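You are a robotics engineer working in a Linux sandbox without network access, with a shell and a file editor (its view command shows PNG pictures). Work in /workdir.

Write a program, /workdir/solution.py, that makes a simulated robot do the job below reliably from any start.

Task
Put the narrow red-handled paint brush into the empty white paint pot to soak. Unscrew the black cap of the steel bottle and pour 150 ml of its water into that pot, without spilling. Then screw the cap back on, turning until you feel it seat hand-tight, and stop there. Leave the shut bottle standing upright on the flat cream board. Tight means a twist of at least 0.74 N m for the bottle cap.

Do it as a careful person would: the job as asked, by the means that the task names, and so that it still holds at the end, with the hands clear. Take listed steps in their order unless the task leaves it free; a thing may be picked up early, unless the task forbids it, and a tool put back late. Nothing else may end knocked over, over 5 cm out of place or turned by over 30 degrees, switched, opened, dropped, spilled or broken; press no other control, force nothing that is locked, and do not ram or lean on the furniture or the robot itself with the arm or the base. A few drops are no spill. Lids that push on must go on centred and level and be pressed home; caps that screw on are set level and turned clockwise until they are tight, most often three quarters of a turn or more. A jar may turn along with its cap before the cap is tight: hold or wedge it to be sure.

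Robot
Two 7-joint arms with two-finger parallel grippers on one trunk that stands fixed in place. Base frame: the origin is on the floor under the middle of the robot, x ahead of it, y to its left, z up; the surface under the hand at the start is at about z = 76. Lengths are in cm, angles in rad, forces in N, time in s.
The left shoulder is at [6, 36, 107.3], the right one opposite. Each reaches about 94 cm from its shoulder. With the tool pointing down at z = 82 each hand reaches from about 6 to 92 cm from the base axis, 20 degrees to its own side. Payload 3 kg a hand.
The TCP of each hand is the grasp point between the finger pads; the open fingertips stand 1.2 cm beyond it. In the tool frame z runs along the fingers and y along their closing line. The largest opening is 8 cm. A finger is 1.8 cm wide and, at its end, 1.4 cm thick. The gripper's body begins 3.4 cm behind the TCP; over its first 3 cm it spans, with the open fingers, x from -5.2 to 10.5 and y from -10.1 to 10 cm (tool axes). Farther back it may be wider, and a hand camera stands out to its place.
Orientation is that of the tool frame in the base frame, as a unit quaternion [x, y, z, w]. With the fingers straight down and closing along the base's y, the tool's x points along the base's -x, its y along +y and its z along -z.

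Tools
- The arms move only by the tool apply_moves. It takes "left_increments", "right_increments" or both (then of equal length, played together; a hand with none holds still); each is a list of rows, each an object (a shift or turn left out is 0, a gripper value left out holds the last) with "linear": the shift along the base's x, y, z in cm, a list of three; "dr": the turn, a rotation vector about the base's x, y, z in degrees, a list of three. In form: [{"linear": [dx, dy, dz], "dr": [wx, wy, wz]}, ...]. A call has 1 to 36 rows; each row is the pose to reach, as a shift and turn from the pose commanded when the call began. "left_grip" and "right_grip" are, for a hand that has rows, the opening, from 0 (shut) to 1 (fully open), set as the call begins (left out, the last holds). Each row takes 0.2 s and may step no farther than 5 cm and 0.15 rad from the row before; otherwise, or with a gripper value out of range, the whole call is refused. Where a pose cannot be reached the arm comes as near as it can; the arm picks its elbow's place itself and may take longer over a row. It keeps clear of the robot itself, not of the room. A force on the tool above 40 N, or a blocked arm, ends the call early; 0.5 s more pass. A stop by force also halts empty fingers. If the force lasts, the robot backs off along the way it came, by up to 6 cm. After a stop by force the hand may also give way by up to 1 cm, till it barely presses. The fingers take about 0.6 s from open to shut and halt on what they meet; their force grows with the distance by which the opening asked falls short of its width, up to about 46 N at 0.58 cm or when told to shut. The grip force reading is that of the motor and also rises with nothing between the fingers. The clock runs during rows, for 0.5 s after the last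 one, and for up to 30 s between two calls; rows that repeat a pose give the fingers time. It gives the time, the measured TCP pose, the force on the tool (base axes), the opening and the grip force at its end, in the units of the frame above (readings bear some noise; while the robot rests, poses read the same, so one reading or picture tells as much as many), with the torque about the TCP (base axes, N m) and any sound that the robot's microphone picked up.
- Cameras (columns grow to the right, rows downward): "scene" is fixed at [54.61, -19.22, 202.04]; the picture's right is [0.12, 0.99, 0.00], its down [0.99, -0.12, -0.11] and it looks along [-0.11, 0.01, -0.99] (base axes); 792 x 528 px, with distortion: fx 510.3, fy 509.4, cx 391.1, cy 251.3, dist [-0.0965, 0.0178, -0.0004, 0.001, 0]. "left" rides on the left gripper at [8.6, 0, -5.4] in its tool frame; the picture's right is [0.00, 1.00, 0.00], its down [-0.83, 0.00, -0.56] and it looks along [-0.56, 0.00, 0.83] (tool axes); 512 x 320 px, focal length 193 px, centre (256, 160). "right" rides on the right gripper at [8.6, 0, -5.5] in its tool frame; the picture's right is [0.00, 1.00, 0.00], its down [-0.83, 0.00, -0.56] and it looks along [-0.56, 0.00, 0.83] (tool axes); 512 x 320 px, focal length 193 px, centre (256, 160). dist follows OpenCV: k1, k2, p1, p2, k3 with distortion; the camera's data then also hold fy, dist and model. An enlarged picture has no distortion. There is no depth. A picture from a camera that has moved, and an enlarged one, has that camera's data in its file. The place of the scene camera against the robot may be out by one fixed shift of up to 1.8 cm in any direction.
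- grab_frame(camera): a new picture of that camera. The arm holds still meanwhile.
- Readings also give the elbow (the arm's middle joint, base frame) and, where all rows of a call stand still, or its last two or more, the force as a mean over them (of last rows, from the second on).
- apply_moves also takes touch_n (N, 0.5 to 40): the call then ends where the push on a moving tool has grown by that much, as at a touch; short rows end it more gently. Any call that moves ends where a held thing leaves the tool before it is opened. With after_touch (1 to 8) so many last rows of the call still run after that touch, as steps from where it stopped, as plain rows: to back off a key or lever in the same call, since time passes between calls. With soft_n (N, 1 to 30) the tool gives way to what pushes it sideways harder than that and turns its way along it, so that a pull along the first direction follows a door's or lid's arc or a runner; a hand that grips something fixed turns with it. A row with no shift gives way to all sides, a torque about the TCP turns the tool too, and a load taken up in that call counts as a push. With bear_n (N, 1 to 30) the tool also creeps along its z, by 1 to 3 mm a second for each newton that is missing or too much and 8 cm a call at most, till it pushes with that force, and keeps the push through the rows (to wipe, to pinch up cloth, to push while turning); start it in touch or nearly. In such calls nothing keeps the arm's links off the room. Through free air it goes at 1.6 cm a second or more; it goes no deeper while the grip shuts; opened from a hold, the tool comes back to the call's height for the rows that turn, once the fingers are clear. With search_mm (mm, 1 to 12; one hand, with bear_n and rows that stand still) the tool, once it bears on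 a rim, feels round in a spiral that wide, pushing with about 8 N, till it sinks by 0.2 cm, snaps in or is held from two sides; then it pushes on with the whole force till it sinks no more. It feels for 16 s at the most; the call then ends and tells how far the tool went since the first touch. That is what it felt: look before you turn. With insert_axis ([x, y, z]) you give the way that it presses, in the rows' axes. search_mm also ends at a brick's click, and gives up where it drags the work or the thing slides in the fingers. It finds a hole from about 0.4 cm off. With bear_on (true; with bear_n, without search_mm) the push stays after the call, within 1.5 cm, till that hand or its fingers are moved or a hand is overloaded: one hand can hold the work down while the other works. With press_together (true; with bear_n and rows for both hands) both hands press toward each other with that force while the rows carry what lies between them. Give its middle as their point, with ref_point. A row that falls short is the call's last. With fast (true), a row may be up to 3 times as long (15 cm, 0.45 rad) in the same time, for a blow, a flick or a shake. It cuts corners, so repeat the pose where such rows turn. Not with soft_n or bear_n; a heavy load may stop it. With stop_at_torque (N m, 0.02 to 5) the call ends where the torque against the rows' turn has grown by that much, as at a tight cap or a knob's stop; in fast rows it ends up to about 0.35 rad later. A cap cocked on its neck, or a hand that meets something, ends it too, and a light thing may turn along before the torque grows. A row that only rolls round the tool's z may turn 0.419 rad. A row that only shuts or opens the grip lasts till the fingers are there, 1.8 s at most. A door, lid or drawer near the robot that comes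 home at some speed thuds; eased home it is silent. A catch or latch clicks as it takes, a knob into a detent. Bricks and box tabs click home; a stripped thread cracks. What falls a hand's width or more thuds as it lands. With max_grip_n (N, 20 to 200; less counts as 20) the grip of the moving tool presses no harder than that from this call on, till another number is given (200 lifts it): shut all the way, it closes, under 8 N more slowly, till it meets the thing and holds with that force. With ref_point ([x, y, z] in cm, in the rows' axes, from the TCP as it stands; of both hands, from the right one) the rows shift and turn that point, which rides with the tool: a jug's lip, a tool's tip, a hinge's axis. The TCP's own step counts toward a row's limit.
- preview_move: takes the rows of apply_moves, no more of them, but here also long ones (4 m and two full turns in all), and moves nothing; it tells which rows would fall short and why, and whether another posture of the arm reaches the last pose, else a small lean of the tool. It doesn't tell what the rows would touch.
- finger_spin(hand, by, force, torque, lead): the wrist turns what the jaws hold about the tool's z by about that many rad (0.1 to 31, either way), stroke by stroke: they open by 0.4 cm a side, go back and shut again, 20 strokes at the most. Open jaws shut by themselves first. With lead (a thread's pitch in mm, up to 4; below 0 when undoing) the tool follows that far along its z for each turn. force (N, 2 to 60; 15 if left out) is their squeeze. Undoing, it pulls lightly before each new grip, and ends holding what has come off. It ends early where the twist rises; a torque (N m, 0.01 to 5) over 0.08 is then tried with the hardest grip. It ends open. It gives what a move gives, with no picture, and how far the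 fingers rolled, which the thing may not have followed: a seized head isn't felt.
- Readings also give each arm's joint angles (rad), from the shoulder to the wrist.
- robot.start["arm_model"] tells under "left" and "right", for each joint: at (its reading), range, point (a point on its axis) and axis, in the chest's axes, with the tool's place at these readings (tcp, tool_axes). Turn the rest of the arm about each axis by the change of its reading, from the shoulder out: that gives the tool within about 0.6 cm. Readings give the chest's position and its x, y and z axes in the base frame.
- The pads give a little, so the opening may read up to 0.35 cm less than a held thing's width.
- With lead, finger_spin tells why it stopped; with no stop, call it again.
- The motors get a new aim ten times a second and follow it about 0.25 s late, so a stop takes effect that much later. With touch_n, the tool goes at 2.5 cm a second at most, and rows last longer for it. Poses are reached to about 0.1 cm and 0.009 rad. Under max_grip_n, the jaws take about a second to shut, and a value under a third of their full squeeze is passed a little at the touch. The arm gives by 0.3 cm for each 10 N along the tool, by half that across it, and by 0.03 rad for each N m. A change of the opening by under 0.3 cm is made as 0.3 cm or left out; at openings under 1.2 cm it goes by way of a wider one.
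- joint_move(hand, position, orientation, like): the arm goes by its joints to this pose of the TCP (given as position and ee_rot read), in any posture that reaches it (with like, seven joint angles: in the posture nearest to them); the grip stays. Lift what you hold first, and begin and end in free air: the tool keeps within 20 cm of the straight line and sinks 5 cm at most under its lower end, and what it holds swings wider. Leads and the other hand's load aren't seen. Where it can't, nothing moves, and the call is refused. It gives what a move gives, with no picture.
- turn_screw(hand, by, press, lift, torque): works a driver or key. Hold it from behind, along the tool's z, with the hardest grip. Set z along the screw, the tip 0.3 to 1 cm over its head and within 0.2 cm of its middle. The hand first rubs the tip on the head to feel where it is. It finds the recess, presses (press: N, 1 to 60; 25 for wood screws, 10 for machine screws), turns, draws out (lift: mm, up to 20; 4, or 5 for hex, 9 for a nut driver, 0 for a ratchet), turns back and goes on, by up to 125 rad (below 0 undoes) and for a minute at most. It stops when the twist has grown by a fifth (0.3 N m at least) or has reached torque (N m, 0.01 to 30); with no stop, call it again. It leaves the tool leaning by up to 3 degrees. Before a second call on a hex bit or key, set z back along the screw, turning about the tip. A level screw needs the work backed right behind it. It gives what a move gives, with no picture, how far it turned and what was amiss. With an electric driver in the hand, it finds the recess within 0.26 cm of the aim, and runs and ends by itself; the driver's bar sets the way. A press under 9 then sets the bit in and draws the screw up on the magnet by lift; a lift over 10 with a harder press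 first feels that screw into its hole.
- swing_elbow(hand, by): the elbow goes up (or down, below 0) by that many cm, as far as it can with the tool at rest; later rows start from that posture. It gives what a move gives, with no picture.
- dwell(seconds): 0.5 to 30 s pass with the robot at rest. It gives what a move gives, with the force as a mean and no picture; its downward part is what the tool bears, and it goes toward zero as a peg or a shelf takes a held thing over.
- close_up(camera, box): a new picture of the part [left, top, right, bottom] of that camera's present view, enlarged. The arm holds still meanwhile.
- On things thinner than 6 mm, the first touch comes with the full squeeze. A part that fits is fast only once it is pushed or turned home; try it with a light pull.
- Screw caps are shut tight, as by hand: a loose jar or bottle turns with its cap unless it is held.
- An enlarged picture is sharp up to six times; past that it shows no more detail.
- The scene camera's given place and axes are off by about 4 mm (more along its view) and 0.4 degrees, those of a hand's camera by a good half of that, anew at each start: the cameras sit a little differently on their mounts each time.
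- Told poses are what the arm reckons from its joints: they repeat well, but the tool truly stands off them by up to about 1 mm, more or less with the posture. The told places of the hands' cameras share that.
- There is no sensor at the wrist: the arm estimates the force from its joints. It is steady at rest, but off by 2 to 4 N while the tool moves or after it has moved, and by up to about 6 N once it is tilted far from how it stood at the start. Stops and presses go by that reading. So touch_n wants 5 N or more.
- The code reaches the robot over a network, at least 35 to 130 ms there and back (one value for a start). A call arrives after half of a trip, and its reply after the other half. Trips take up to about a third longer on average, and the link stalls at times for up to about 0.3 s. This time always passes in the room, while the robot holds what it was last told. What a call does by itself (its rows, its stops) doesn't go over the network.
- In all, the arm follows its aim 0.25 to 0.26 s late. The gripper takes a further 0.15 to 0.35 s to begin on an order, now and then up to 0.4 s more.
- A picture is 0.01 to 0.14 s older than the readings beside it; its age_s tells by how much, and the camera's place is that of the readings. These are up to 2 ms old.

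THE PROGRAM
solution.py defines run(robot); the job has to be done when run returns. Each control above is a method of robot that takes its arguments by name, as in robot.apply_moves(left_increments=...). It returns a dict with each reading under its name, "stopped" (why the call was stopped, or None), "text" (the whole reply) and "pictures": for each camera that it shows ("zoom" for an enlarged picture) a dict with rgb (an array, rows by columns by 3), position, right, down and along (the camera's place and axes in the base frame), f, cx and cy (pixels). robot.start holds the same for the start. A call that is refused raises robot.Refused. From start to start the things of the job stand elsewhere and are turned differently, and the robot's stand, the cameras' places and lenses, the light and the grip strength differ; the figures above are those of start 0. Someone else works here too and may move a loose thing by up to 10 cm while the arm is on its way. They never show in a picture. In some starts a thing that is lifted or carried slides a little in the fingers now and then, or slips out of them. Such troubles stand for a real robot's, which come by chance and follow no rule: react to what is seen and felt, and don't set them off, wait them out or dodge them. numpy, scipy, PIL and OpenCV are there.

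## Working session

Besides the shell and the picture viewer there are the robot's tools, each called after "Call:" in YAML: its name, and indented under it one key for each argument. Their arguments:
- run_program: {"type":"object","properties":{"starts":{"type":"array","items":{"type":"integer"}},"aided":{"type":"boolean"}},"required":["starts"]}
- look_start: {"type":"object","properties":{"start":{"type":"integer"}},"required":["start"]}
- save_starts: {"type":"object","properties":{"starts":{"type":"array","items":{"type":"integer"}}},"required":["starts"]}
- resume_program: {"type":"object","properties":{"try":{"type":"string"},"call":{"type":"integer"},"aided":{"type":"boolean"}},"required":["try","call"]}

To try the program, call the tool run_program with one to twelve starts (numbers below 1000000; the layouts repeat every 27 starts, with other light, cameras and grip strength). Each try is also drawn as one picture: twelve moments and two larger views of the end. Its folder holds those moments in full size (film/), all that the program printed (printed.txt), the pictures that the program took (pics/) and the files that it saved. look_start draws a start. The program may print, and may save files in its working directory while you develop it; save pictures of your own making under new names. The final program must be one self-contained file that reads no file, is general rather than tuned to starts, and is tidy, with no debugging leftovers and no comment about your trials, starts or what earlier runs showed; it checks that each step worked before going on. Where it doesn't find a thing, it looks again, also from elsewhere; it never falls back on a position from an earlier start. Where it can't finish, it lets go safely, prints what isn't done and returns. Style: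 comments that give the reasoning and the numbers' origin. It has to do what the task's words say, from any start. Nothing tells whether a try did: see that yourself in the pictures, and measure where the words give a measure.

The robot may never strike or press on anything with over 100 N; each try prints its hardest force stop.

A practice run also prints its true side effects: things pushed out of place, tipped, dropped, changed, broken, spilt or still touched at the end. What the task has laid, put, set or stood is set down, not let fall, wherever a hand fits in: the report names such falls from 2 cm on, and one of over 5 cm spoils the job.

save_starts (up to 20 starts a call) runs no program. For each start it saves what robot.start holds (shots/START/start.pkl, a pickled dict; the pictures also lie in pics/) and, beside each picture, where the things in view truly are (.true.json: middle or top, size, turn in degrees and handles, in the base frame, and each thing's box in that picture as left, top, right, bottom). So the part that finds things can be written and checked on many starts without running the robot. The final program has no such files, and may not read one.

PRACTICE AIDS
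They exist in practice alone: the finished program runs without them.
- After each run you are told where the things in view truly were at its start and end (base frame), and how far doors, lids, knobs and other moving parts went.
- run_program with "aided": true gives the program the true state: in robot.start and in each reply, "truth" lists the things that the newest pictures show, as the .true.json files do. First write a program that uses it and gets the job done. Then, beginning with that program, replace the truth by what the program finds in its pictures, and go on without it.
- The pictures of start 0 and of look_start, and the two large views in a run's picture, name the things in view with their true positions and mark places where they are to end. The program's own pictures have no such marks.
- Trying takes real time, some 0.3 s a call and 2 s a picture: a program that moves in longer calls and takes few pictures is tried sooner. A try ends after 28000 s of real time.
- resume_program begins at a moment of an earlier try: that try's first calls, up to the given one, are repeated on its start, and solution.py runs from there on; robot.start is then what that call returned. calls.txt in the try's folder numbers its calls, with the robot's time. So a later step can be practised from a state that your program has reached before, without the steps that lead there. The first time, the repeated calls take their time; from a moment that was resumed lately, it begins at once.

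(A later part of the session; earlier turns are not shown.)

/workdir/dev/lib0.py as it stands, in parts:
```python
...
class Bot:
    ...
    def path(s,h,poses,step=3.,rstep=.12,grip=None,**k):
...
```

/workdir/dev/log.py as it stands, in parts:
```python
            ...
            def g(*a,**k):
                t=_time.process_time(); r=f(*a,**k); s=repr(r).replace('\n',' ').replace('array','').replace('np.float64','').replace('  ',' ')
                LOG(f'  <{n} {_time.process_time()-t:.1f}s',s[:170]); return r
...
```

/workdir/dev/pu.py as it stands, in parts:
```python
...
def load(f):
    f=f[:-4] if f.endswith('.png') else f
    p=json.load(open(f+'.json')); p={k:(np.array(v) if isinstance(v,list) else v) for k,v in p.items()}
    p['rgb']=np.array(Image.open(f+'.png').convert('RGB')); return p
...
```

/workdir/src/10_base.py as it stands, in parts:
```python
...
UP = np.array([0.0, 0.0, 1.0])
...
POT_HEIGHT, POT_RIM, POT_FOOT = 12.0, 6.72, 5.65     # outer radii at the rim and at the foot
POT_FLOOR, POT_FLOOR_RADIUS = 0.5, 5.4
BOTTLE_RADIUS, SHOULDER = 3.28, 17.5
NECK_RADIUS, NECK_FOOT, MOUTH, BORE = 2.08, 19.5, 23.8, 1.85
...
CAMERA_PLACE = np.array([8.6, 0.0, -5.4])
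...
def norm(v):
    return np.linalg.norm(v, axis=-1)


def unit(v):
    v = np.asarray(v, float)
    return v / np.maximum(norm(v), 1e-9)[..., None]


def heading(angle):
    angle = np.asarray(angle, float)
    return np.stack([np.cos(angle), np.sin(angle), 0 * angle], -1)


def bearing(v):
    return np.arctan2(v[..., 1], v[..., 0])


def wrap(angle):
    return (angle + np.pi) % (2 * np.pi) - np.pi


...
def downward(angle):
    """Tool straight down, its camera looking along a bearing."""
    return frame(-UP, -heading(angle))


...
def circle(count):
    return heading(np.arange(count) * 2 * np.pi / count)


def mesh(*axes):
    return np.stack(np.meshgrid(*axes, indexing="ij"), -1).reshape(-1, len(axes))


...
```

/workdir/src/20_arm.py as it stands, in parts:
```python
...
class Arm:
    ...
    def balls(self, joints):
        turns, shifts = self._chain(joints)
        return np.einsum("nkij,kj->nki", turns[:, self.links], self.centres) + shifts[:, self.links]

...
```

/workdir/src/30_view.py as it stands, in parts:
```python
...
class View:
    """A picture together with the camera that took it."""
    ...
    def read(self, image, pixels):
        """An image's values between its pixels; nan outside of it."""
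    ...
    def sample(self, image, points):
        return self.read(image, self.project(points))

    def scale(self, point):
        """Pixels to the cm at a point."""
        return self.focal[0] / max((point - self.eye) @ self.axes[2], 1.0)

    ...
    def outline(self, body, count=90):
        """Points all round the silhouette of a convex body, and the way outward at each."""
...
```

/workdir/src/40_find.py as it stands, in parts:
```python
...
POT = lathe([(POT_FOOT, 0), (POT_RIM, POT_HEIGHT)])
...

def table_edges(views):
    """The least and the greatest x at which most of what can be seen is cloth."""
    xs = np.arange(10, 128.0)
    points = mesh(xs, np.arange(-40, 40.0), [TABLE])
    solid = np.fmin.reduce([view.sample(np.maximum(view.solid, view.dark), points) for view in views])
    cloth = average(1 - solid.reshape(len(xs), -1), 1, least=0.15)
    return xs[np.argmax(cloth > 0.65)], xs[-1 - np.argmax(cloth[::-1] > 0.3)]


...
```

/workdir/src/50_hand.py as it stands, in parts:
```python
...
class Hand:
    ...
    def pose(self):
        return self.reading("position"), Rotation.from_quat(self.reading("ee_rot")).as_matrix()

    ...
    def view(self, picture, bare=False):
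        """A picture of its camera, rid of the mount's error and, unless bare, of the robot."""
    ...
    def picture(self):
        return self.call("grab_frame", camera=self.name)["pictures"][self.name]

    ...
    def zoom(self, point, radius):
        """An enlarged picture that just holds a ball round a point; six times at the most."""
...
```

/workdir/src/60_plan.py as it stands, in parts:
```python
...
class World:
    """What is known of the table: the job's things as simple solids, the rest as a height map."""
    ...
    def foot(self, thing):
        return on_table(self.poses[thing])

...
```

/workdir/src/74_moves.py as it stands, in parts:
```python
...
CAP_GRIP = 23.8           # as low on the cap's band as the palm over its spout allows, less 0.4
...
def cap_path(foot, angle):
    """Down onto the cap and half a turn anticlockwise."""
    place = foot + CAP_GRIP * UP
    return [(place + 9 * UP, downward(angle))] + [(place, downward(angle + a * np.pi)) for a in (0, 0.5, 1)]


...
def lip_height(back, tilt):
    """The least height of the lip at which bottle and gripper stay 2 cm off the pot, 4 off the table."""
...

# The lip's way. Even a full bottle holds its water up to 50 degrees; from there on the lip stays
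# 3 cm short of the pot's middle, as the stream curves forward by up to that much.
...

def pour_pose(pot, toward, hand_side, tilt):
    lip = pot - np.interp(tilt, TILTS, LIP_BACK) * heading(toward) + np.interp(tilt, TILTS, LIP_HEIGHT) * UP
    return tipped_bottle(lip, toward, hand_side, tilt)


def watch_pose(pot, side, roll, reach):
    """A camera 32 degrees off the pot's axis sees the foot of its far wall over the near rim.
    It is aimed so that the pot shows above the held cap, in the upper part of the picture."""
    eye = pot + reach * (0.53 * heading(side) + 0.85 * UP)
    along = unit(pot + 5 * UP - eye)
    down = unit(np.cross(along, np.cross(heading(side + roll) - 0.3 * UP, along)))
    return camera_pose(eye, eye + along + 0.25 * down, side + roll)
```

```bash
cd /workdir
for d in runs/013_*; do echo -n "$d "; ls -l --time-style=full-iso $d | awk '$7!~/^00:00:00/ && ($9=="solution.py"||$9=="film"||$9=="survey.pkl"){print substr($7,1,8),$9}' | sort | tr '\n' ';'; echo; done
```

```text
runs/013_start12 20:57:42 solution.py;20:57:52 survey.pkl;20:58:00 film;
runs/013_start13 20:57:43 solution.py;20:57:54 survey.pkl;20:58:02 film;
runs/013_start14 20:58:20 solution.py;20:58:29 survey.pkl;20:58:38 film;
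runs/013_start15 20:57:09 solution.py;20:57:17 survey.pkl;20:57:26 film;
runs/013_start16 20:57:45 solution.py;20:57:54 survey.pkl;20:58:02 film;
runs/013_start17 20:57:42 solution.py;20:57:52 survey.pkl;20:58:00 film;
runs/013_start18 20:58:23 solution.py;20:58:35 survey.pkl;20:58:44 film;
runs/013_start19 20:57:08 solution.py;20:57:16 survey.pkl;20:57:25 film;
runs/013_start20 20:57:10 solution.py;20:57:20 survey.pkl;20:57:29 film;
runs/013_start21 20:58:19 solution.py;20:58:30 survey.pkl;20:58:39 film;
runs/013_start22 20:57:10 solution.py;20:57:20 survey.pkl;20:57:29 film;
runs/013_start23 20:58:22 solution.py;20:58:32 survey.pkl;20:58:41 film;
```

```bash
cd /workdir && cat > dev/g1.py <<'E'
exec(open('/workdir/dev/off.py').read())
sys.path.insert(0,'/workdir/dev'); import pu
from PIL import Image
fs=sorted(glob.glob('runs/019_start5/pics/*zoom.png'))[1:]
pot=np.array([55.5,13.8,76.])
def wall(view,pot,az,zs):
    r=5.4+0.09*np.maximum(zs,0)+np.minimum(zs,0)*0.7
    P=pot+r[:,None,None]*heading(az)[None]+(0.5+np.maximum(zs,0))[:,None,None]*UP
    return view.sample(view.rgb,P)
v0=View(pu.load(fs[0])); s=bearing(pot-v0.eye); print(v0.eye,v0.focal,v0.scale(pot))
az=s+np.radians(np.arange(-100,100,0.5)); zs=np.arange(3,-1.5,-0.03)
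ref=np.log(wall(View(pu.load(fs[4])),pot,az,zs)+4)
rows=[]
for f in [fs[5]]+fs[6:]:
    w=wall(View(pu.load(f)),pot,az,zs); d=np.log(w+4)-ref
    a=np.clip(w*2.2,0,255); b=np.clip(128+250*d.mean(2),0,255); c=np.clip(128+600*(d[...,2]-d[...,0]),0,255)
    rows.append(np.hstack([a,np.dstack([b]*3),np.dstack([c]*3)]))
Image.fromarray(np.nan_to_num(np.vstack(rows)).astype('u1')).save('dev/v.png')
E
python3 dev/g1.py
```

```text
[ 40.12  16.2  110.58] [686. 686.] 18.944846388522315
```

View /workdir/dev/v.png

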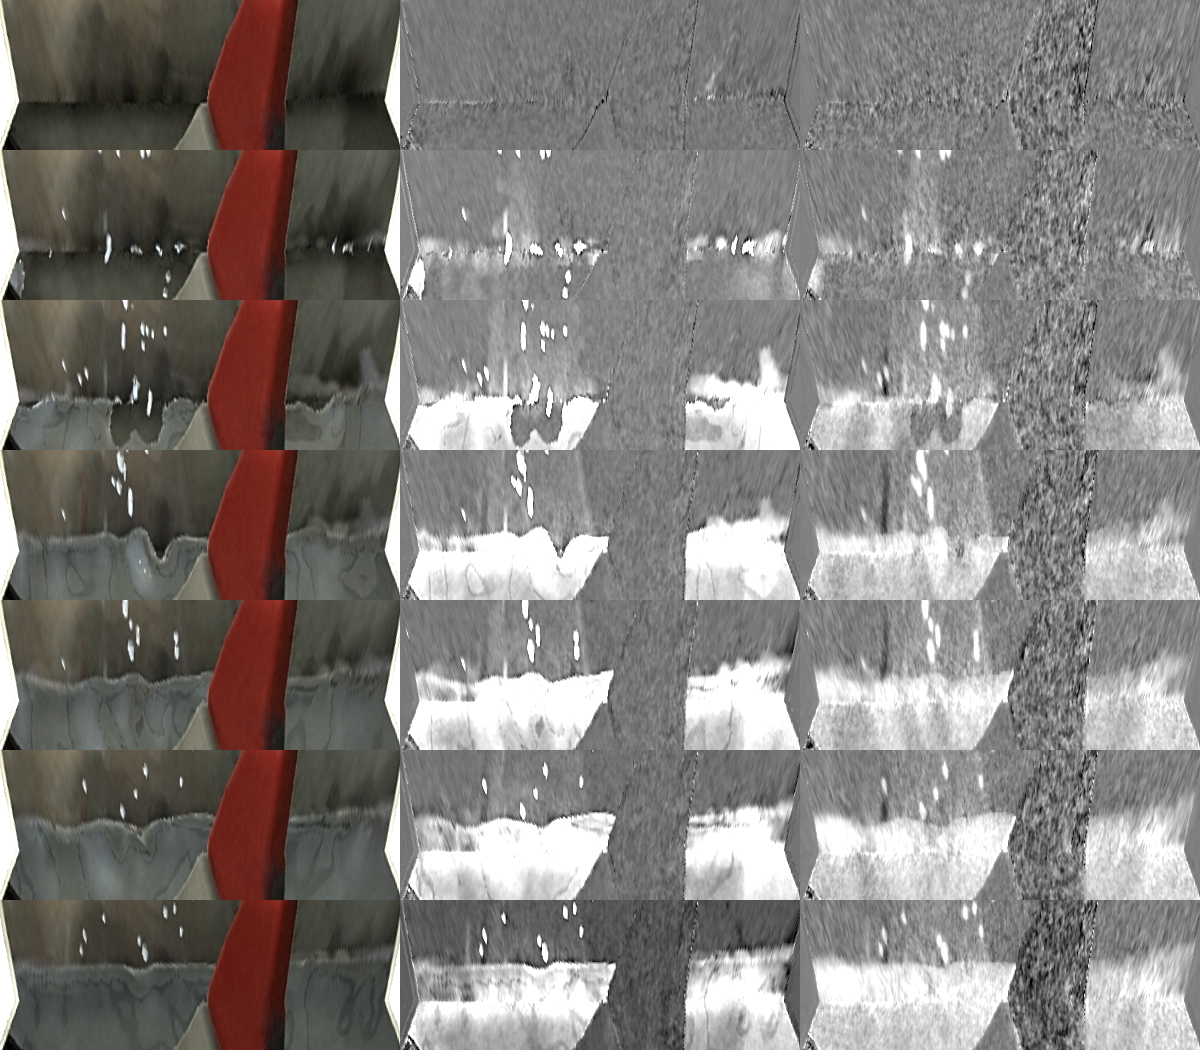

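```bash
cd /workdir && python3 - <<'E'
s=open('src/74_moves.py').read()
a=s.index("# The lip's way."); b=s.index("def pour_pose")
s=s[:a]+'''# The lip's way. Even a full bottle holds its water up to 50 degrees. While the lip is high it
# stays short of the pot's middle, as the stream curves forward. Near level the whole neck is over
# the pot, so that what runs back along it drips in too.
TILTS = np.radians([0, 25, 50, 60, 70, 80, 90, 106])
LIP_BACK = [17.0, 10.0, 3.0, 2.5, 1.5, -0.5, -0.5, -0.5]
LIP_HEIGHT = [lip_height(back, tilt) for back, tilt in zip(LIP_BACK, TILTS)]


'''+s[b:]
s=s.replace('''    """A camera 32 degrees off the pot's axis sees the foot of its far wall over the near rim.
    It is aimed so that the pot shows above the held cap, in the upper part of the picture."""
    eye = pot + reach * (0.53 * heading(side) + 0.85 * UP)
''','''    """The camera is aimed so that the pot shows above the held cap, in the upper part of the picture."""
    eye = watch_point(pot, side, reach)
''').replace('''def watch_pose(''','''def watch_point(pot, side, reach):
    """From 26 degrees off the pot's axis the foot of half its wall shows over the near rim."""
    return pot + reach * (0.44 * heading(side) + 0.9 * UP)


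def watch_pose(''')
s=s.replace('''    """Down onto the cap and half a turn anticlockwise."""
    place = foot + CAP_GRIP * UP
    return [(place + 9 * UP, downward(angle))] + [(place, downward(angle + a * np.pi)) for a in (0, 0.5, 1)]''',
'''    """Down onto the cap, a little clockwise (for the last of the tightening) and half a turn back."""
    place = foot + CAP_GRIP * UP
    turned = [(place, downward(angle + share * np.pi)) for share in (0, -0.1, 0.5, 1)]
    return [(place + 9 * UP, downward(angle))] + turned''')
open('src/74_moves.py','w').write(s)
E
cat > src/76_gauge.py <<'E'
# ------------------------------------------------------------------------ measuring the water

WANTED = 150.0            # ml
POT_TAPER = 0.09          # by which the pot's inner radius grows with height


def capacity(tilt):
    """What the bottle can hold at a tilt, in ml: its inside below the lip, in cubes of 2.5 mm."""
    points = mesh(*[np.arange(-3.125, 3.2, 0.25)] * 2, np.arange(0.4, MOUTH, 0.25))
    radius = np.interp(points[:, 2], [SHOULDER, NECK_FOOT], [BOTTLE_RADIUS, NECK_RADIUS]) - 0.2
    points = points[norm(points[:, :2]) < radius] - [BORE, 0, MOUTH]
    return (points[:, 2] * np.cos(tilt) < points[:, 0] * np.sin(tilt)).sum() * 0.25 ** 3


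def pot_volume(level):
    top = POT_FLOOR_RADIUS + POT_TAPER * level
    return np.pi / 3 * level * (POT_FLOOR_RADIUS ** 2 + POT_FLOOR_RADIUS * top + top ** 2)


def far_wall(pot, eye, levels, count):
    """Points on the pot's wall opposite a camera. Below level 0 they run on over the floor."""
    ways = heading(bearing(pot - eye) + np.linspace(-1.3, 1.3, count))
    levels = np.asarray(levels)[:, None, None]
    radii = POT_FLOOR_RADIUS + levels * np.where(levels > 0, POT_TAPER, 0.7)
    return pot + radii * ways + (POT_FLOOR + np.maximum(levels, 0)) * UP


def unhidden(points, eye, centres, radii):
    """Which points a camera sees past these balls."""
    rays = unit(points - eye)
    along = rays @ (centres - eye).T
    return (norm(centres - eye) ** 2 - along ** 2 > radii ** 2).all(-1)


def brush_balls(world):
    tip, end = world.handle + world.foot("pot")
    return np.linspace(tip, end, 20), np.full(20, 1.6)


class Gauge:
    """Reads the water in the pot with a camera that stands still.

    The far wall is unrolled into a strip, level against bearing, and compared with the strip of
    the empty pot: under water it is lighter and bluer. The level counts from the dark crease
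    between wall and floor in the same strip, so errors of the camera's place drop out."""

    STEP = 0.025
    LEVELS = np.arange(-1.5, 4.0, STEP)

    def __init__(self, hand, world):
        self.hand, self.pot = hand, world.foot("pot")
        eye = hand.pose[0] + hand.pose[1] @ CAMERA_PLACE
        self.points = far_wall(self.pot, eye, self.LEVELS, 240)
        self.in_sight = unhidden(far_wall(self.pot, eye, [0.0, 2.0], 40), eye, *brush_balls(world)).all(0)
        self.empty = np.mean([self.strip() for _ in range(2)], 0)
        self.floor = self.crease()

    def strip(self):
        """Log colours on the wall, as levels by 40 bearings by channels."""
        view = self.hand.zoom(self.points.mean((0, 1)), 4.0)
        colours = np.log(view.sample(view.rgb, self.points) + 4)
        return colours.reshape(len(self.LEVELS), 40, 6, 3).mean(2)

    def crease(self):
        """The level, at each bearing, of the darkest line that a shifted pot could show."""
        light = ndimage.gaussian_filter1d(np.nan_to_num(self.empty.mean(2), nan=9), 2, axis=0)
        depth = np.minimum(np.roll(light, 10, 0), np.roll(light, -10, 0)) - light
        trials = mesh(np.arange(-0.7, 0.7, self.STEP), np.arange(-0.5, 0.5, 0.05))
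        lines = trials[:, :1] + trials[:, 1:] * np.sin(np.linspace(-1.3, 1.3, 40))
        rows = np.round((lines - self.LEVELS[0]) / self.STEP).astype(int)
        return lines[np.clip(depth[rows, np.arange(40)], -0.1, 0.3)[:, self.in_sight].sum(1).argmax()]

    def read(self):
        """The volume in ml; 0 while the floor is still mostly dry."""
        change = np.nan_to_num(self.strip() - self.empty)
        change -= np.median(change[self.LEVELS > 3.0], 0)        # exposure, and the bottle's shadow
        wet = np.clip(change.mean(2) + 1.5 * (change[..., 2] - change[..., 0]), -0.1, 0.6)
        # The water line is where that drops most, going up, and does not come back.
        drop = -ndimage.gaussian_filter1d(wet, 4, axis=0, order=1, mode="nearest") * 10
        drop -= np.maximum.accumulate(np.roll(ndimage.uniform_filter1d(wet, 16, axis=0), -16, 0)[-17::-1], 0)[::-1][
            np.minimum(np.arange(len(wet)), len(wet) - 17)] * 0.5
        found = self.in_sight & (drop.max(0) > 0.15)
        if found.sum() < 0.5 * self.in_sight.sum():
            return 0.0
        levels = np.sort((self.LEVELS[drop.argmax(0)] - self.floor)[found])
        return pot_volume(max(levels[len(levels) // 4:-(len(levels) // 4)].mean(), 0.0))


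E
cat > dev/g2.py <<'E'
exec(open('/workdir/dev/off.py').read())
sys.path.insert(0,'/workdir/dev'); import pu
fs=sorted(glob.glob('runs/019_start5/pics/*zoom.png'))[1:]
S=pickle.load(open('runs/018_start5/pour.pkl','rb')); w=World.__new__(World); vars(w).update(S['world'])
class H:
    def __init__(s,fs): s.fs=list(fs); v=View(pu.load(fs[0])); s.pose=(v.eye-CAMERA_PLACE,np.eye(3))
    def zoom(s,*a): return View(pu.load(s.fs.pop(0)))
h=H(fs); g=Gauge(h,w); print(g.floor[[0,20,39]],g.in_sight.astype(int))
while h.fs: print(h.fs[0][-12:],round(g.read(),1))
print([round(capacity(np.radians(t))) for t in range(50,100,5)],LIP_HEIGHT)
E
python3 dev/g2.py
```

```text
[-0.16  0.29  0.71] [1 1 1 1 1 1 1 1 1 1 1 1 1 1 1 1 1 1 1 0 0 0 0 0 0 0 0 0 0 0 0 0 0 0 1 1 1 1 1 1]
108_zoom.png 0.0
111_zoom.png 0.0
115_zoom.png 0.0
118_zoom.png 0.0
122_zoom.png 35.7
125_zoom.png 51.2
129_zoom.png 51.8
132_zoom.png 67.3
136_zoom.png 91.4
139_zoom.png 128.3
[567, 560, 547, 527, 497, 445, 344, 204, 84, 6] [np.float64(26.5), np.float64(27.0), np.float64(27.5), np.float64(21.25), np.float64(18.5), np.float64(16.5), np.float64(15.25), np.float64(14.0)]
```

```bash
cd /workdir && cat > dev/g3.py <<'E'
exec(open('/workdir/dev/off.py').read())
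sys.path.insert(0,'/workdir/dev'); import pu
from PIL import Image
def edges(view, image, points, outward, reach):
    offsets = np.linspace(-reach, reach, 81)
    profile = view.sample(image, points[:, None] + offsets[:, None] * outward[:, None])
    drop = -ndimage.gaussian_filter1d(profile, 2, axis=1, order=1, mode='nearest')
    ok=np.isfinite(drop).all(1)
    return np.where(ok,offsets[np.nan_to_num(drop).argmax(1)],np.nan)
def ring(view,c,r,az):
    P=c+r*heading(az); n=unit(np.cross(heading(az+np.pi/2),P-view.eye)); return P,n*np.sign((n*heading(az)).sum(1))[:,None]
for f in ['runs/019_start5/pics/097_zoom.png','runs/018_start5/pics/089_zoom.png']:
    v=View(pu.load(f)); g=cv2.GaussianBlur(v.rgb.mean(2),(0,0),0.7); pot=np.array([55.4,13.7,76.]); s=bearing(v.eye-pot)
    def resid(p,show=False):
        top=pot+[p[0],p[1],12+p[2]]; foot=pot+[p[3],p[4],p[2]]
        body=np.vstack([top+POT_RIM*circle(72),foot+POT_FOOT*circle(72)])
        P,n=v.outline(body,90); e=edges(v,g,P,n,0.4)
        Q,m=ring(v,top,6.42,s+np.linspace(-1.5,1.5,30)); e2=edges(v,g,Q,-m,0.3)
        return np.vstack([P,Q]),np.vstack([n,-m]),np.r_[e,e2]
    p=np.zeros(5)
    for it in range(4):
        P,n,e=resid(p); t=(P[:,2]-76)/12; ok=np.isfinite(e)
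        A=np.column_stack([n[:,0]*t,n[:,1]*t,n[:,2],n[:,0]*(1-t),n[:,1]*(1-t)])
        r=optimize.least_squares(lambda x:A[ok]@x-e[ok],np.zeros(5),loss='cauchy',f_scale=0.03); p+=r.x
    print(p); P,n,e=resid(p)
    print(np.column_stack([np.degrees(wrap(bearing(P-pot)-s)),P[:,2]-76,e*100]).round().T[:,::2].astype('f2'))
    foot=pot+[p[3],p[4],p[2]]
    L=np.arange(-1.5,2,0.025); W=v.sample(v.rgb,far_wall(foot,v.eye,L,400))
    im=np.clip(np.nan_to_num(W)*3,0,255); im[60,::8]=(0,255,0)
    Image.fromarray(im[::-1].astype('u1')).resize((1200,420)).save(f'dev/v{f[7]}.png')
Image.fromarray(np.vstack([np.array(Image.open(f'dev/v{k}.png')) for k in '98'])).save('dev/v.png')
E
python3 dev/g3.py
```

```text
[ 0.02  0.17 -0.05  0.    0.18]
[[ -79.  -90. -102. -113. -123. -134. -144. -154. -163. -173.  177.  167.  158.  147.  137.  126.  115.  104.   92.   80.   68.   64.   63.   63.   63.   63.   63.   63.   50.   36.   23.   11.
    -1.  -13.  -25.  -38.  -51.  -61.  -61.  -61.  -61.  -61.  -61.  -61.  -68.  -86.  -74.  -63.  -51.  -40.  -28.  -16.   -4.    7.   19.   31.   43.   55.   68.   80.]
 [  12.   12.   12.   12.   12.   12.   12.   12.   12.   12.   12.   12.   12.   12.   12.   12.   12.   12.   12.   12.   12.   11.    9.    7.    6.    4.    2.    0.   -0.   -0.   -0.   -0.
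    -0.   -0.   -0.   -0.   -0.    0.    2.    4.    6.    8.    9.   11.   12.   12.   12.   12.   12.   12.   12.   12.   12.   12.   12.   12.   12.   12.   12.   12.]
 [  -1.   -1.    0.  -11.   21.   -1.    1.    2.    3.  -27.   31.    3.    0.    0.    0.   -3.   -1.   -1.    1.   -2.   -3.   -2.    0.    0.    2.    5.    4.    6.    2.    0.    0.   -3.
    -3.   -4.   -1.    1.    1.    3.    3.    2.    1.    0.   -1.   -1.    0.   10.  -15.  -11.   -7.    4.   -3.   -2.    3.    4.    0.   -3.   -4.   -8.  -11.  -13.]]
[ 0.03  0.18 -0.07 -0.03  0.18]
[[ -79.  -90. -102. -113. -124. -134. -144. -154. -164. -173.  177.  167.  157.  147.  137.  126.  115.  103.   91.   79.   67.   63.   63.   63.   63.   63.   63.   63.   49.   36.   23.   10.
    -2.  -14.  -26.  -38.  -51.  -61.  -61.  -61.  -61.  -62.  -62.  -62.  -68.  -86.  -74.  -63.  -51.  -40.  -28.  -16.   -5.    7.   19.   31.   43.   55.   68.   80.]
 [  12.   12.   12.   12.   12.   12.   12.   12.   12.   12.   12.   12.   12.   12.   12.   12.   12.   12.   12.   12.   12.   11.    9.    7.    5.    4.    2.    0.   -0.   -0.   -0.   -0.
    -0.   -0.   -0.   -0.   -0.    0.    2.    4.    6.    8.    9.   11.   12.   12.   12.   12.   12.   12.   12.   12.   12.   12.   12.   12.   12.   12.   12.   12.]
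 [  -2.   -2.    0.  -34.  -22.   -1.   -1.    1.    2.  -22.    2.    0.    1.   -2.   -1.   -2.   -1.    0.    0.   -2.   -2.    0.    1.    0.    3.    2.    5.    3.    3.    0.   -1.   -4.
    -3.   -3.   -1.    0.    2.    3.    3.    2.    2.    1.   -1.   -2.   -1.   11.  -14.  -11.   -8.   -6.    2.    2.   -1.    2.    3.    4.   -7.   -9.  -12.  -16.]]
```

View /workdir/dev/v.png

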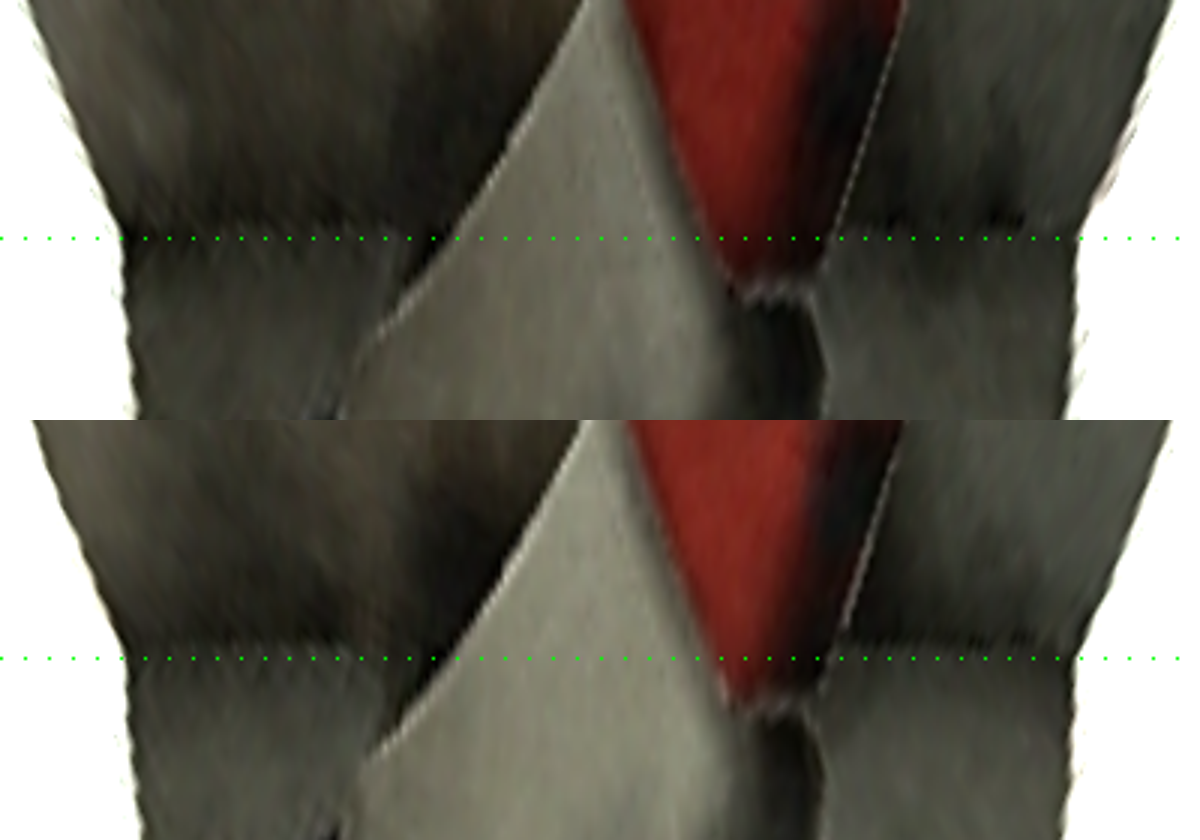

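```bash
cd /workdir && python3 - <<'E'
s=open('src/40_find.py').read()
a=s.index("def table_edges")
s=s[:a]+'''def snap(view, points, outward, motions, reach):
    """How much of each small motion lays an outline onto the sharpest edges within reach of it,
    and the share of its points that then lie within 0.6 mm of theirs."""
    offsets = np.linspace(-reach, reach, 81)
    green = cv2.GaussianBlur(view.rgb[..., 1], (0, 0), 0.7)
    profiles = view.sample(green, points[:, None] + offsets[:, None] * outward[:, None])
    seen = np.isfinite(profiles).all(1)
    if seen.sum() < 3 * len(motions):
        return np.zeros(len(motions)), 0.0
    slopes = ndimage.gaussian_filter1d(profiles[seen], 2, axis=1, order=1, mode="nearest")
    found = offsets[np.abs(slopes).argmax(1)]
    rates = np.column_stack([(motion * outward).sum(1) for motion in motions])[seen]
    fit = optimize.least_squares(lambda amounts: rates @ amounts - found, np.zeros(len(motions)),
                                 loss="cauchy", f_scale=0.04)
    return fit.x, (np.abs(fit.fun) < 0.06).sum() / len(points)


def refine_pot(view, foot):
    """The pot's foot as this camera sees it, to a fraction of a mm, and the fit's score. The rim
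    is free to shift on its own, which takes up the error of the camera's axes."""
    lean = np.zeros(3)
    for reach in (0.7, 0.4, 0.25):
        points, outward = view.outline(foot + POT + POT[:, 2:] / POT_HEIGHT * lean)
        high = (points - foot)[:, 2:] / POT_HEIGHT
        amounts, score = snap(view, points, outward, [*np.eye(3), high * [1, 0, 0], high * [0, 1, 0]], reach)
        foot, lean = foot + amounts[:3], lean + [*amounts[3:], 0]
    return foot, score


'''+s[a:]
open('src/40_find.py','w').write(s)

s=open('src/76_gauge.py').read()
a=s.index("class Gauge")
s=s[:a]+'''class Gauge:
    """Reads the water in the pot with a camera that stands still.

    The far wall is unrolled into a strip, level against bearing, and compared with the strip of
    the empty pot: under water it is lighter and bluer."""

    STEP = 0.025
    LEVELS = np.arange(-1.2, 4.0, STEP)

    def __init__(self, hand, world):
        view = hand.zoom(world.foot("pot") + 6 * UP, 9.0)
        self.hand, (self.foot, self.score) = hand, refine_pot(view, world.foot("pot"))
        self.points = far_wall(self.foot, view.eye, self.LEVELS, 240)
        self.in_sight = unhidden(far_wall(self.foot, view.eye, [0.0, 2.0], 40), view.eye,
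                                 *brush_balls(world)).all(0)
        self.empty = self.strip()

    def strip(self):
        """Log colours on the wall, as levels by 40 bearings by channels."""
        view = self.hand.zoom(self.points.mean((0, 1)), 4.0)
        colours = np.log(view.sample(view.rgb, self.points) + 4)
        return colours.reshape(len(self.LEVELS), 40, 6, 3).mean(2)

    def read(self):
        """The volume in ml; 0 while the floor is still mostly dry."""
        change = np.nan_to_num(self.strip() - self.empty)
        change -= np.median(change[self.LEVELS > 3.0], 0)        # exposure, and the bottle's shadow
        wet = np.clip(change.mean(2) + 1.5 * (change[..., 2] - change[..., 0]), -0.1, 0.6)
        # At the water line that drops steeply, and it is high all the way up to there.
        drop = -10 * ndimage.gaussian_filter1d(wet, 4, axis=0, order=1, mode="nearest")
        filled = np.cumsum(np.clip(wet / 0.15 - 1, -1, 1), 0) * self.STEP
        rows = (drop + 0.5 * filled).argmax(0)
        found = self.in_sight & (filled[rows, np.arange(40)] > 0.4)
        if found.sum() < max(0.5 * self.in_sight.sum(), 4):
            return 0.0
        levels = np.sort(self.LEVELS[rows[found]])
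        return pot_volume(max(levels[len(levels) // 4:-(len(levels) // 4)].mean(), 0.0))


'''
open('src/76_gauge.py','w').write(s)
s=open('src/10_base.py').read()
s=s.replace("POT_FLOOR, POT_FLOOR_RADIUS = 0.5, 5.4","POT_FLOOR, POT_FLOOR_RADIUS = 0.6, 5.4")
open('src/10_base.py','w').write(s)
E
cat > dev/g2.py <<'E'
exec(open('/workdir/dev/off.py').read())
sys.path.insert(0,'/workdir/dev'); import pu
fs=sorted(glob.glob('runs/019_start5/pics/*zoom.png'))
S=pickle.load(open('runs/018_start5/pour.pkl','rb')); w=World.__new__(World); vars(w).update(S['world'])
class H:
    def __init__(s,fs): s.fs=list(fs)
    def zoom(s,*a): return View(pu.load(s.fs.pop(0)))
h=H(fs); g=Gauge(h,w); print(g.foot,g.score)
while h.fs: print(h.fs[0][-12:],round(g.read(),1))
E
python3 dev/g2.py
```

```text
[55.37 13.86 75.97] 0.9333333333333333
104_zoom.png 0.0
108_zoom.png 0.0
111_zoom.png 0.0
115_zoom.png 0.0
118_zoom.png 0.0
122_zoom.png 0.0
125_zoom.png 66.5
129_zoom.png 78.5
132_zoom.png 91.0
136_zoom.png 105.0
139_zoom.png 123.0
```

```bash
cd /workdir && cat >> dev/g2.py <<'E'
import matplotlib; matplotlib.use('Agg'); import matplotlib.pyplot as plt
h.fs=fs[-6:]; fig,ax=plt.subplots(6,4,figsize=(16,11))
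for k in range(6):
    st=g.strip(); ch=np.nan_to_num(st-g.empty); ch-=np.median(ch[g.LEVELS>3],0)
    ex=(0,40,g.LEVELS[0],g.LEVELS[-1])
    ax[k,0].imshow(np.clip(np.exp(st)/110,0,1),origin='lower',extent=ex,aspect='auto'); ax[k,0].set_ylim(-1,2.2)
    for c in (5,10,15,36):
        ax[k,1].plot(g.LEVELS,ch[:,c].mean(1)); ax[k,2].plot(g.LEVELS,ch[:,c,2]-ch[:,c,0]); ax[k,3].plot(g.LEVELS,np.exp(st[:,c]).mean(1))
    for a in ax[k,1:]: a.set_xlim(-1,2.2); a.grid()
plt.tight_layout(); plt.savefig('dev/v.png',dpi=90)
E
python3 dev/g2.py | tail -1
```

```text
139_zoom.png 123.0Traceback (most recent call last):
  File "/workdir/dev/g2.py", line 10, in <module>
    import matplotlib; matplotlib.use('Agg'); import matplotlib.pyplot as plt
    ^^^^^^^^^^^^^^^^^
ModuleNotFoundError: No module named 'matplotlib'
```

View /workdir/dev/v.png

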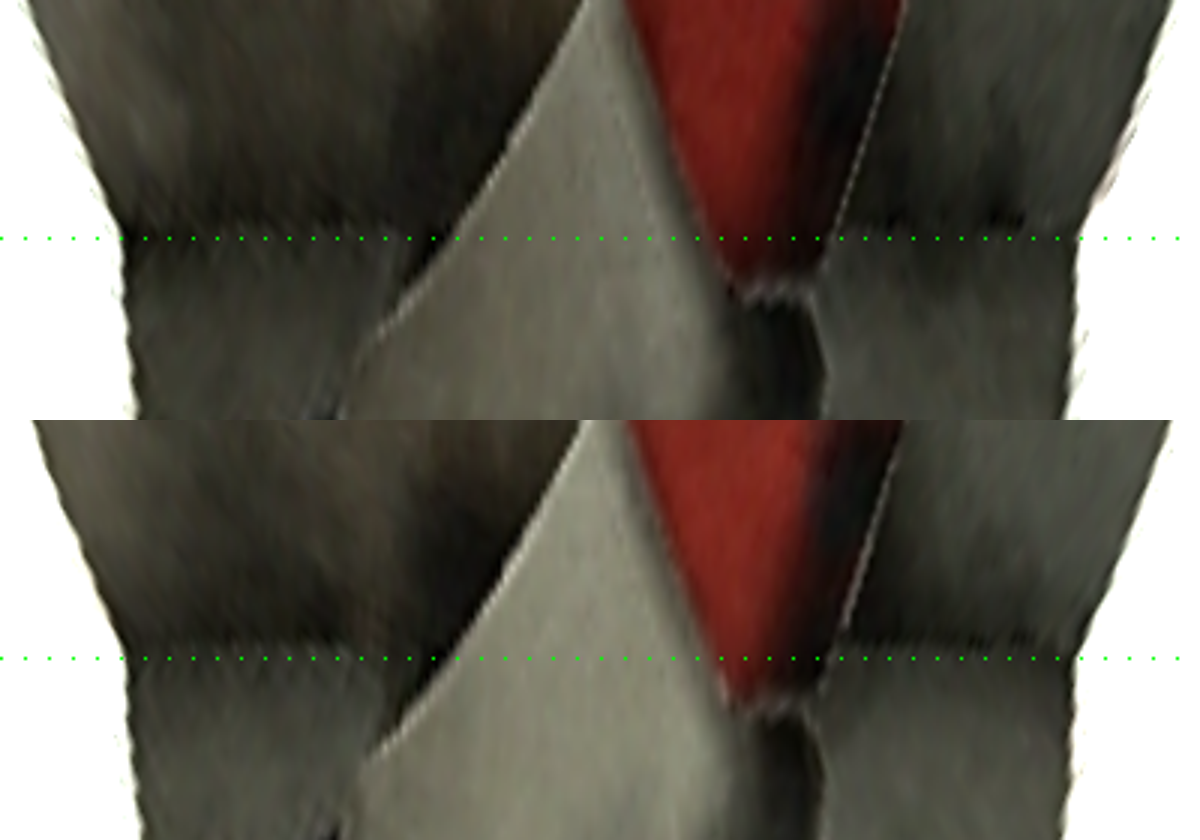

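```bash
cd /workdir && sed -i '/^import matplotlib/,$d' dev/g2.py && cat > dev/plot.py <<'E'
import numpy as np, cv2
COL=[(220,30,30),(30,150,30),(30,30,220),(200,140,0),(150,0,150),(0,150,150),(0,0,0),(130,130,130)]
def plot(curves,xr,yr,size=(380,170),grid=(0.5,0.25),title='',dots=False):
    im=np.full((size[1],size[0],3),255,'u1')
    X=lambda x:((np.asarray(x)-xr[0])/(xr[1]-xr[0])*size[0]); Y=lambda y:((yr[1]-np.asarray(y))/(yr[1]-yr[0])*size[1])
    for x in np.arange(np.ceil(xr[0]/grid[0])*grid[0],xr[1],grid[0]): cv2.line(im,(int(X(x)),0),(int(X(x)),size[1]),(215,)*3); cv2.putText(im,f'{x:g}',(int(X(x))+1,size[1]-2),0,.3,(0,0,0))
    for y in np.arange(np.ceil(yr[0]/grid[1])*grid[1],yr[1],grid[1]): cv2.line(im,(0,int(Y(y))),(size[0],int(Y(y))),(215,)*3); cv2.putText(im,f'{y:.3g}',(1,int(Y(y))-1),0,.3,(0,0,0))
    for k,(x,y) in enumerate(curves):
        p=np.nan_to_num(np.column_stack([X(x),Y(y)])).clip(-999,9999).astype(np.int32); cv2.polylines(im,[p],False,COL[k%8],1,cv2.LINE_AA)
        if dots:
            for q in p: cv2.circle(im,tuple(map(int,q)),2,COL[k%8],-1)
    cv2.putText(im,title,(40,12),0,.4,(0,0,0)); cv2.rectangle(im,(0,0),(size[0]-1,size[1]-1),(0,0,0)); return im
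def save(rows,f='/workdir/dev/v.png'):
    rows=[np.hstack(r) for r in rows]; w=max(r.shape[1] for r in rows)
    cv2.imwrite(f,np.vstack([np.pad(r,((0,0),(0,w-r.shape[1]),(0,0))) for r in rows])[...,::-1])
E
cat >> dev/g2.py <<'E'
import plot as pl
h.fs=fs[-6:]; rows=[]
for k in range(6):
    st=g.strip(); ch=np.nan_to_num(st-g.empty); ch-=np.median(ch[g.LEVELS>3],0); L=g.LEVELS; m=(L>-1)&(L<2.2); cs=(5,10,15,36)
    im=cv2.resize(np.clip(np.nan_to_num(np.exp(st[m]))*2.3,0,255).astype('u1').transpose(1,0,2),(380,170))
    rows.append([im,pl.plot([(L,ch[:,c].mean(1)) for c in cs],(-1,2.2),(-.3,1.5)),pl.plot([(L,ch[:,c,2]-ch[:,c,0]) for c in cs],(-1,2.2),(-.1,.4),grid=(.5,.1)),pl.plot([(L,np.exp(st[:,c]).mean(1)) for c in cs],(-1,2.2),(0,90),grid=(.5,20))])
pl.save(rows)
E
python3 dev/g2.py | tail -1
```

```text
139_zoom.png 123.0
```

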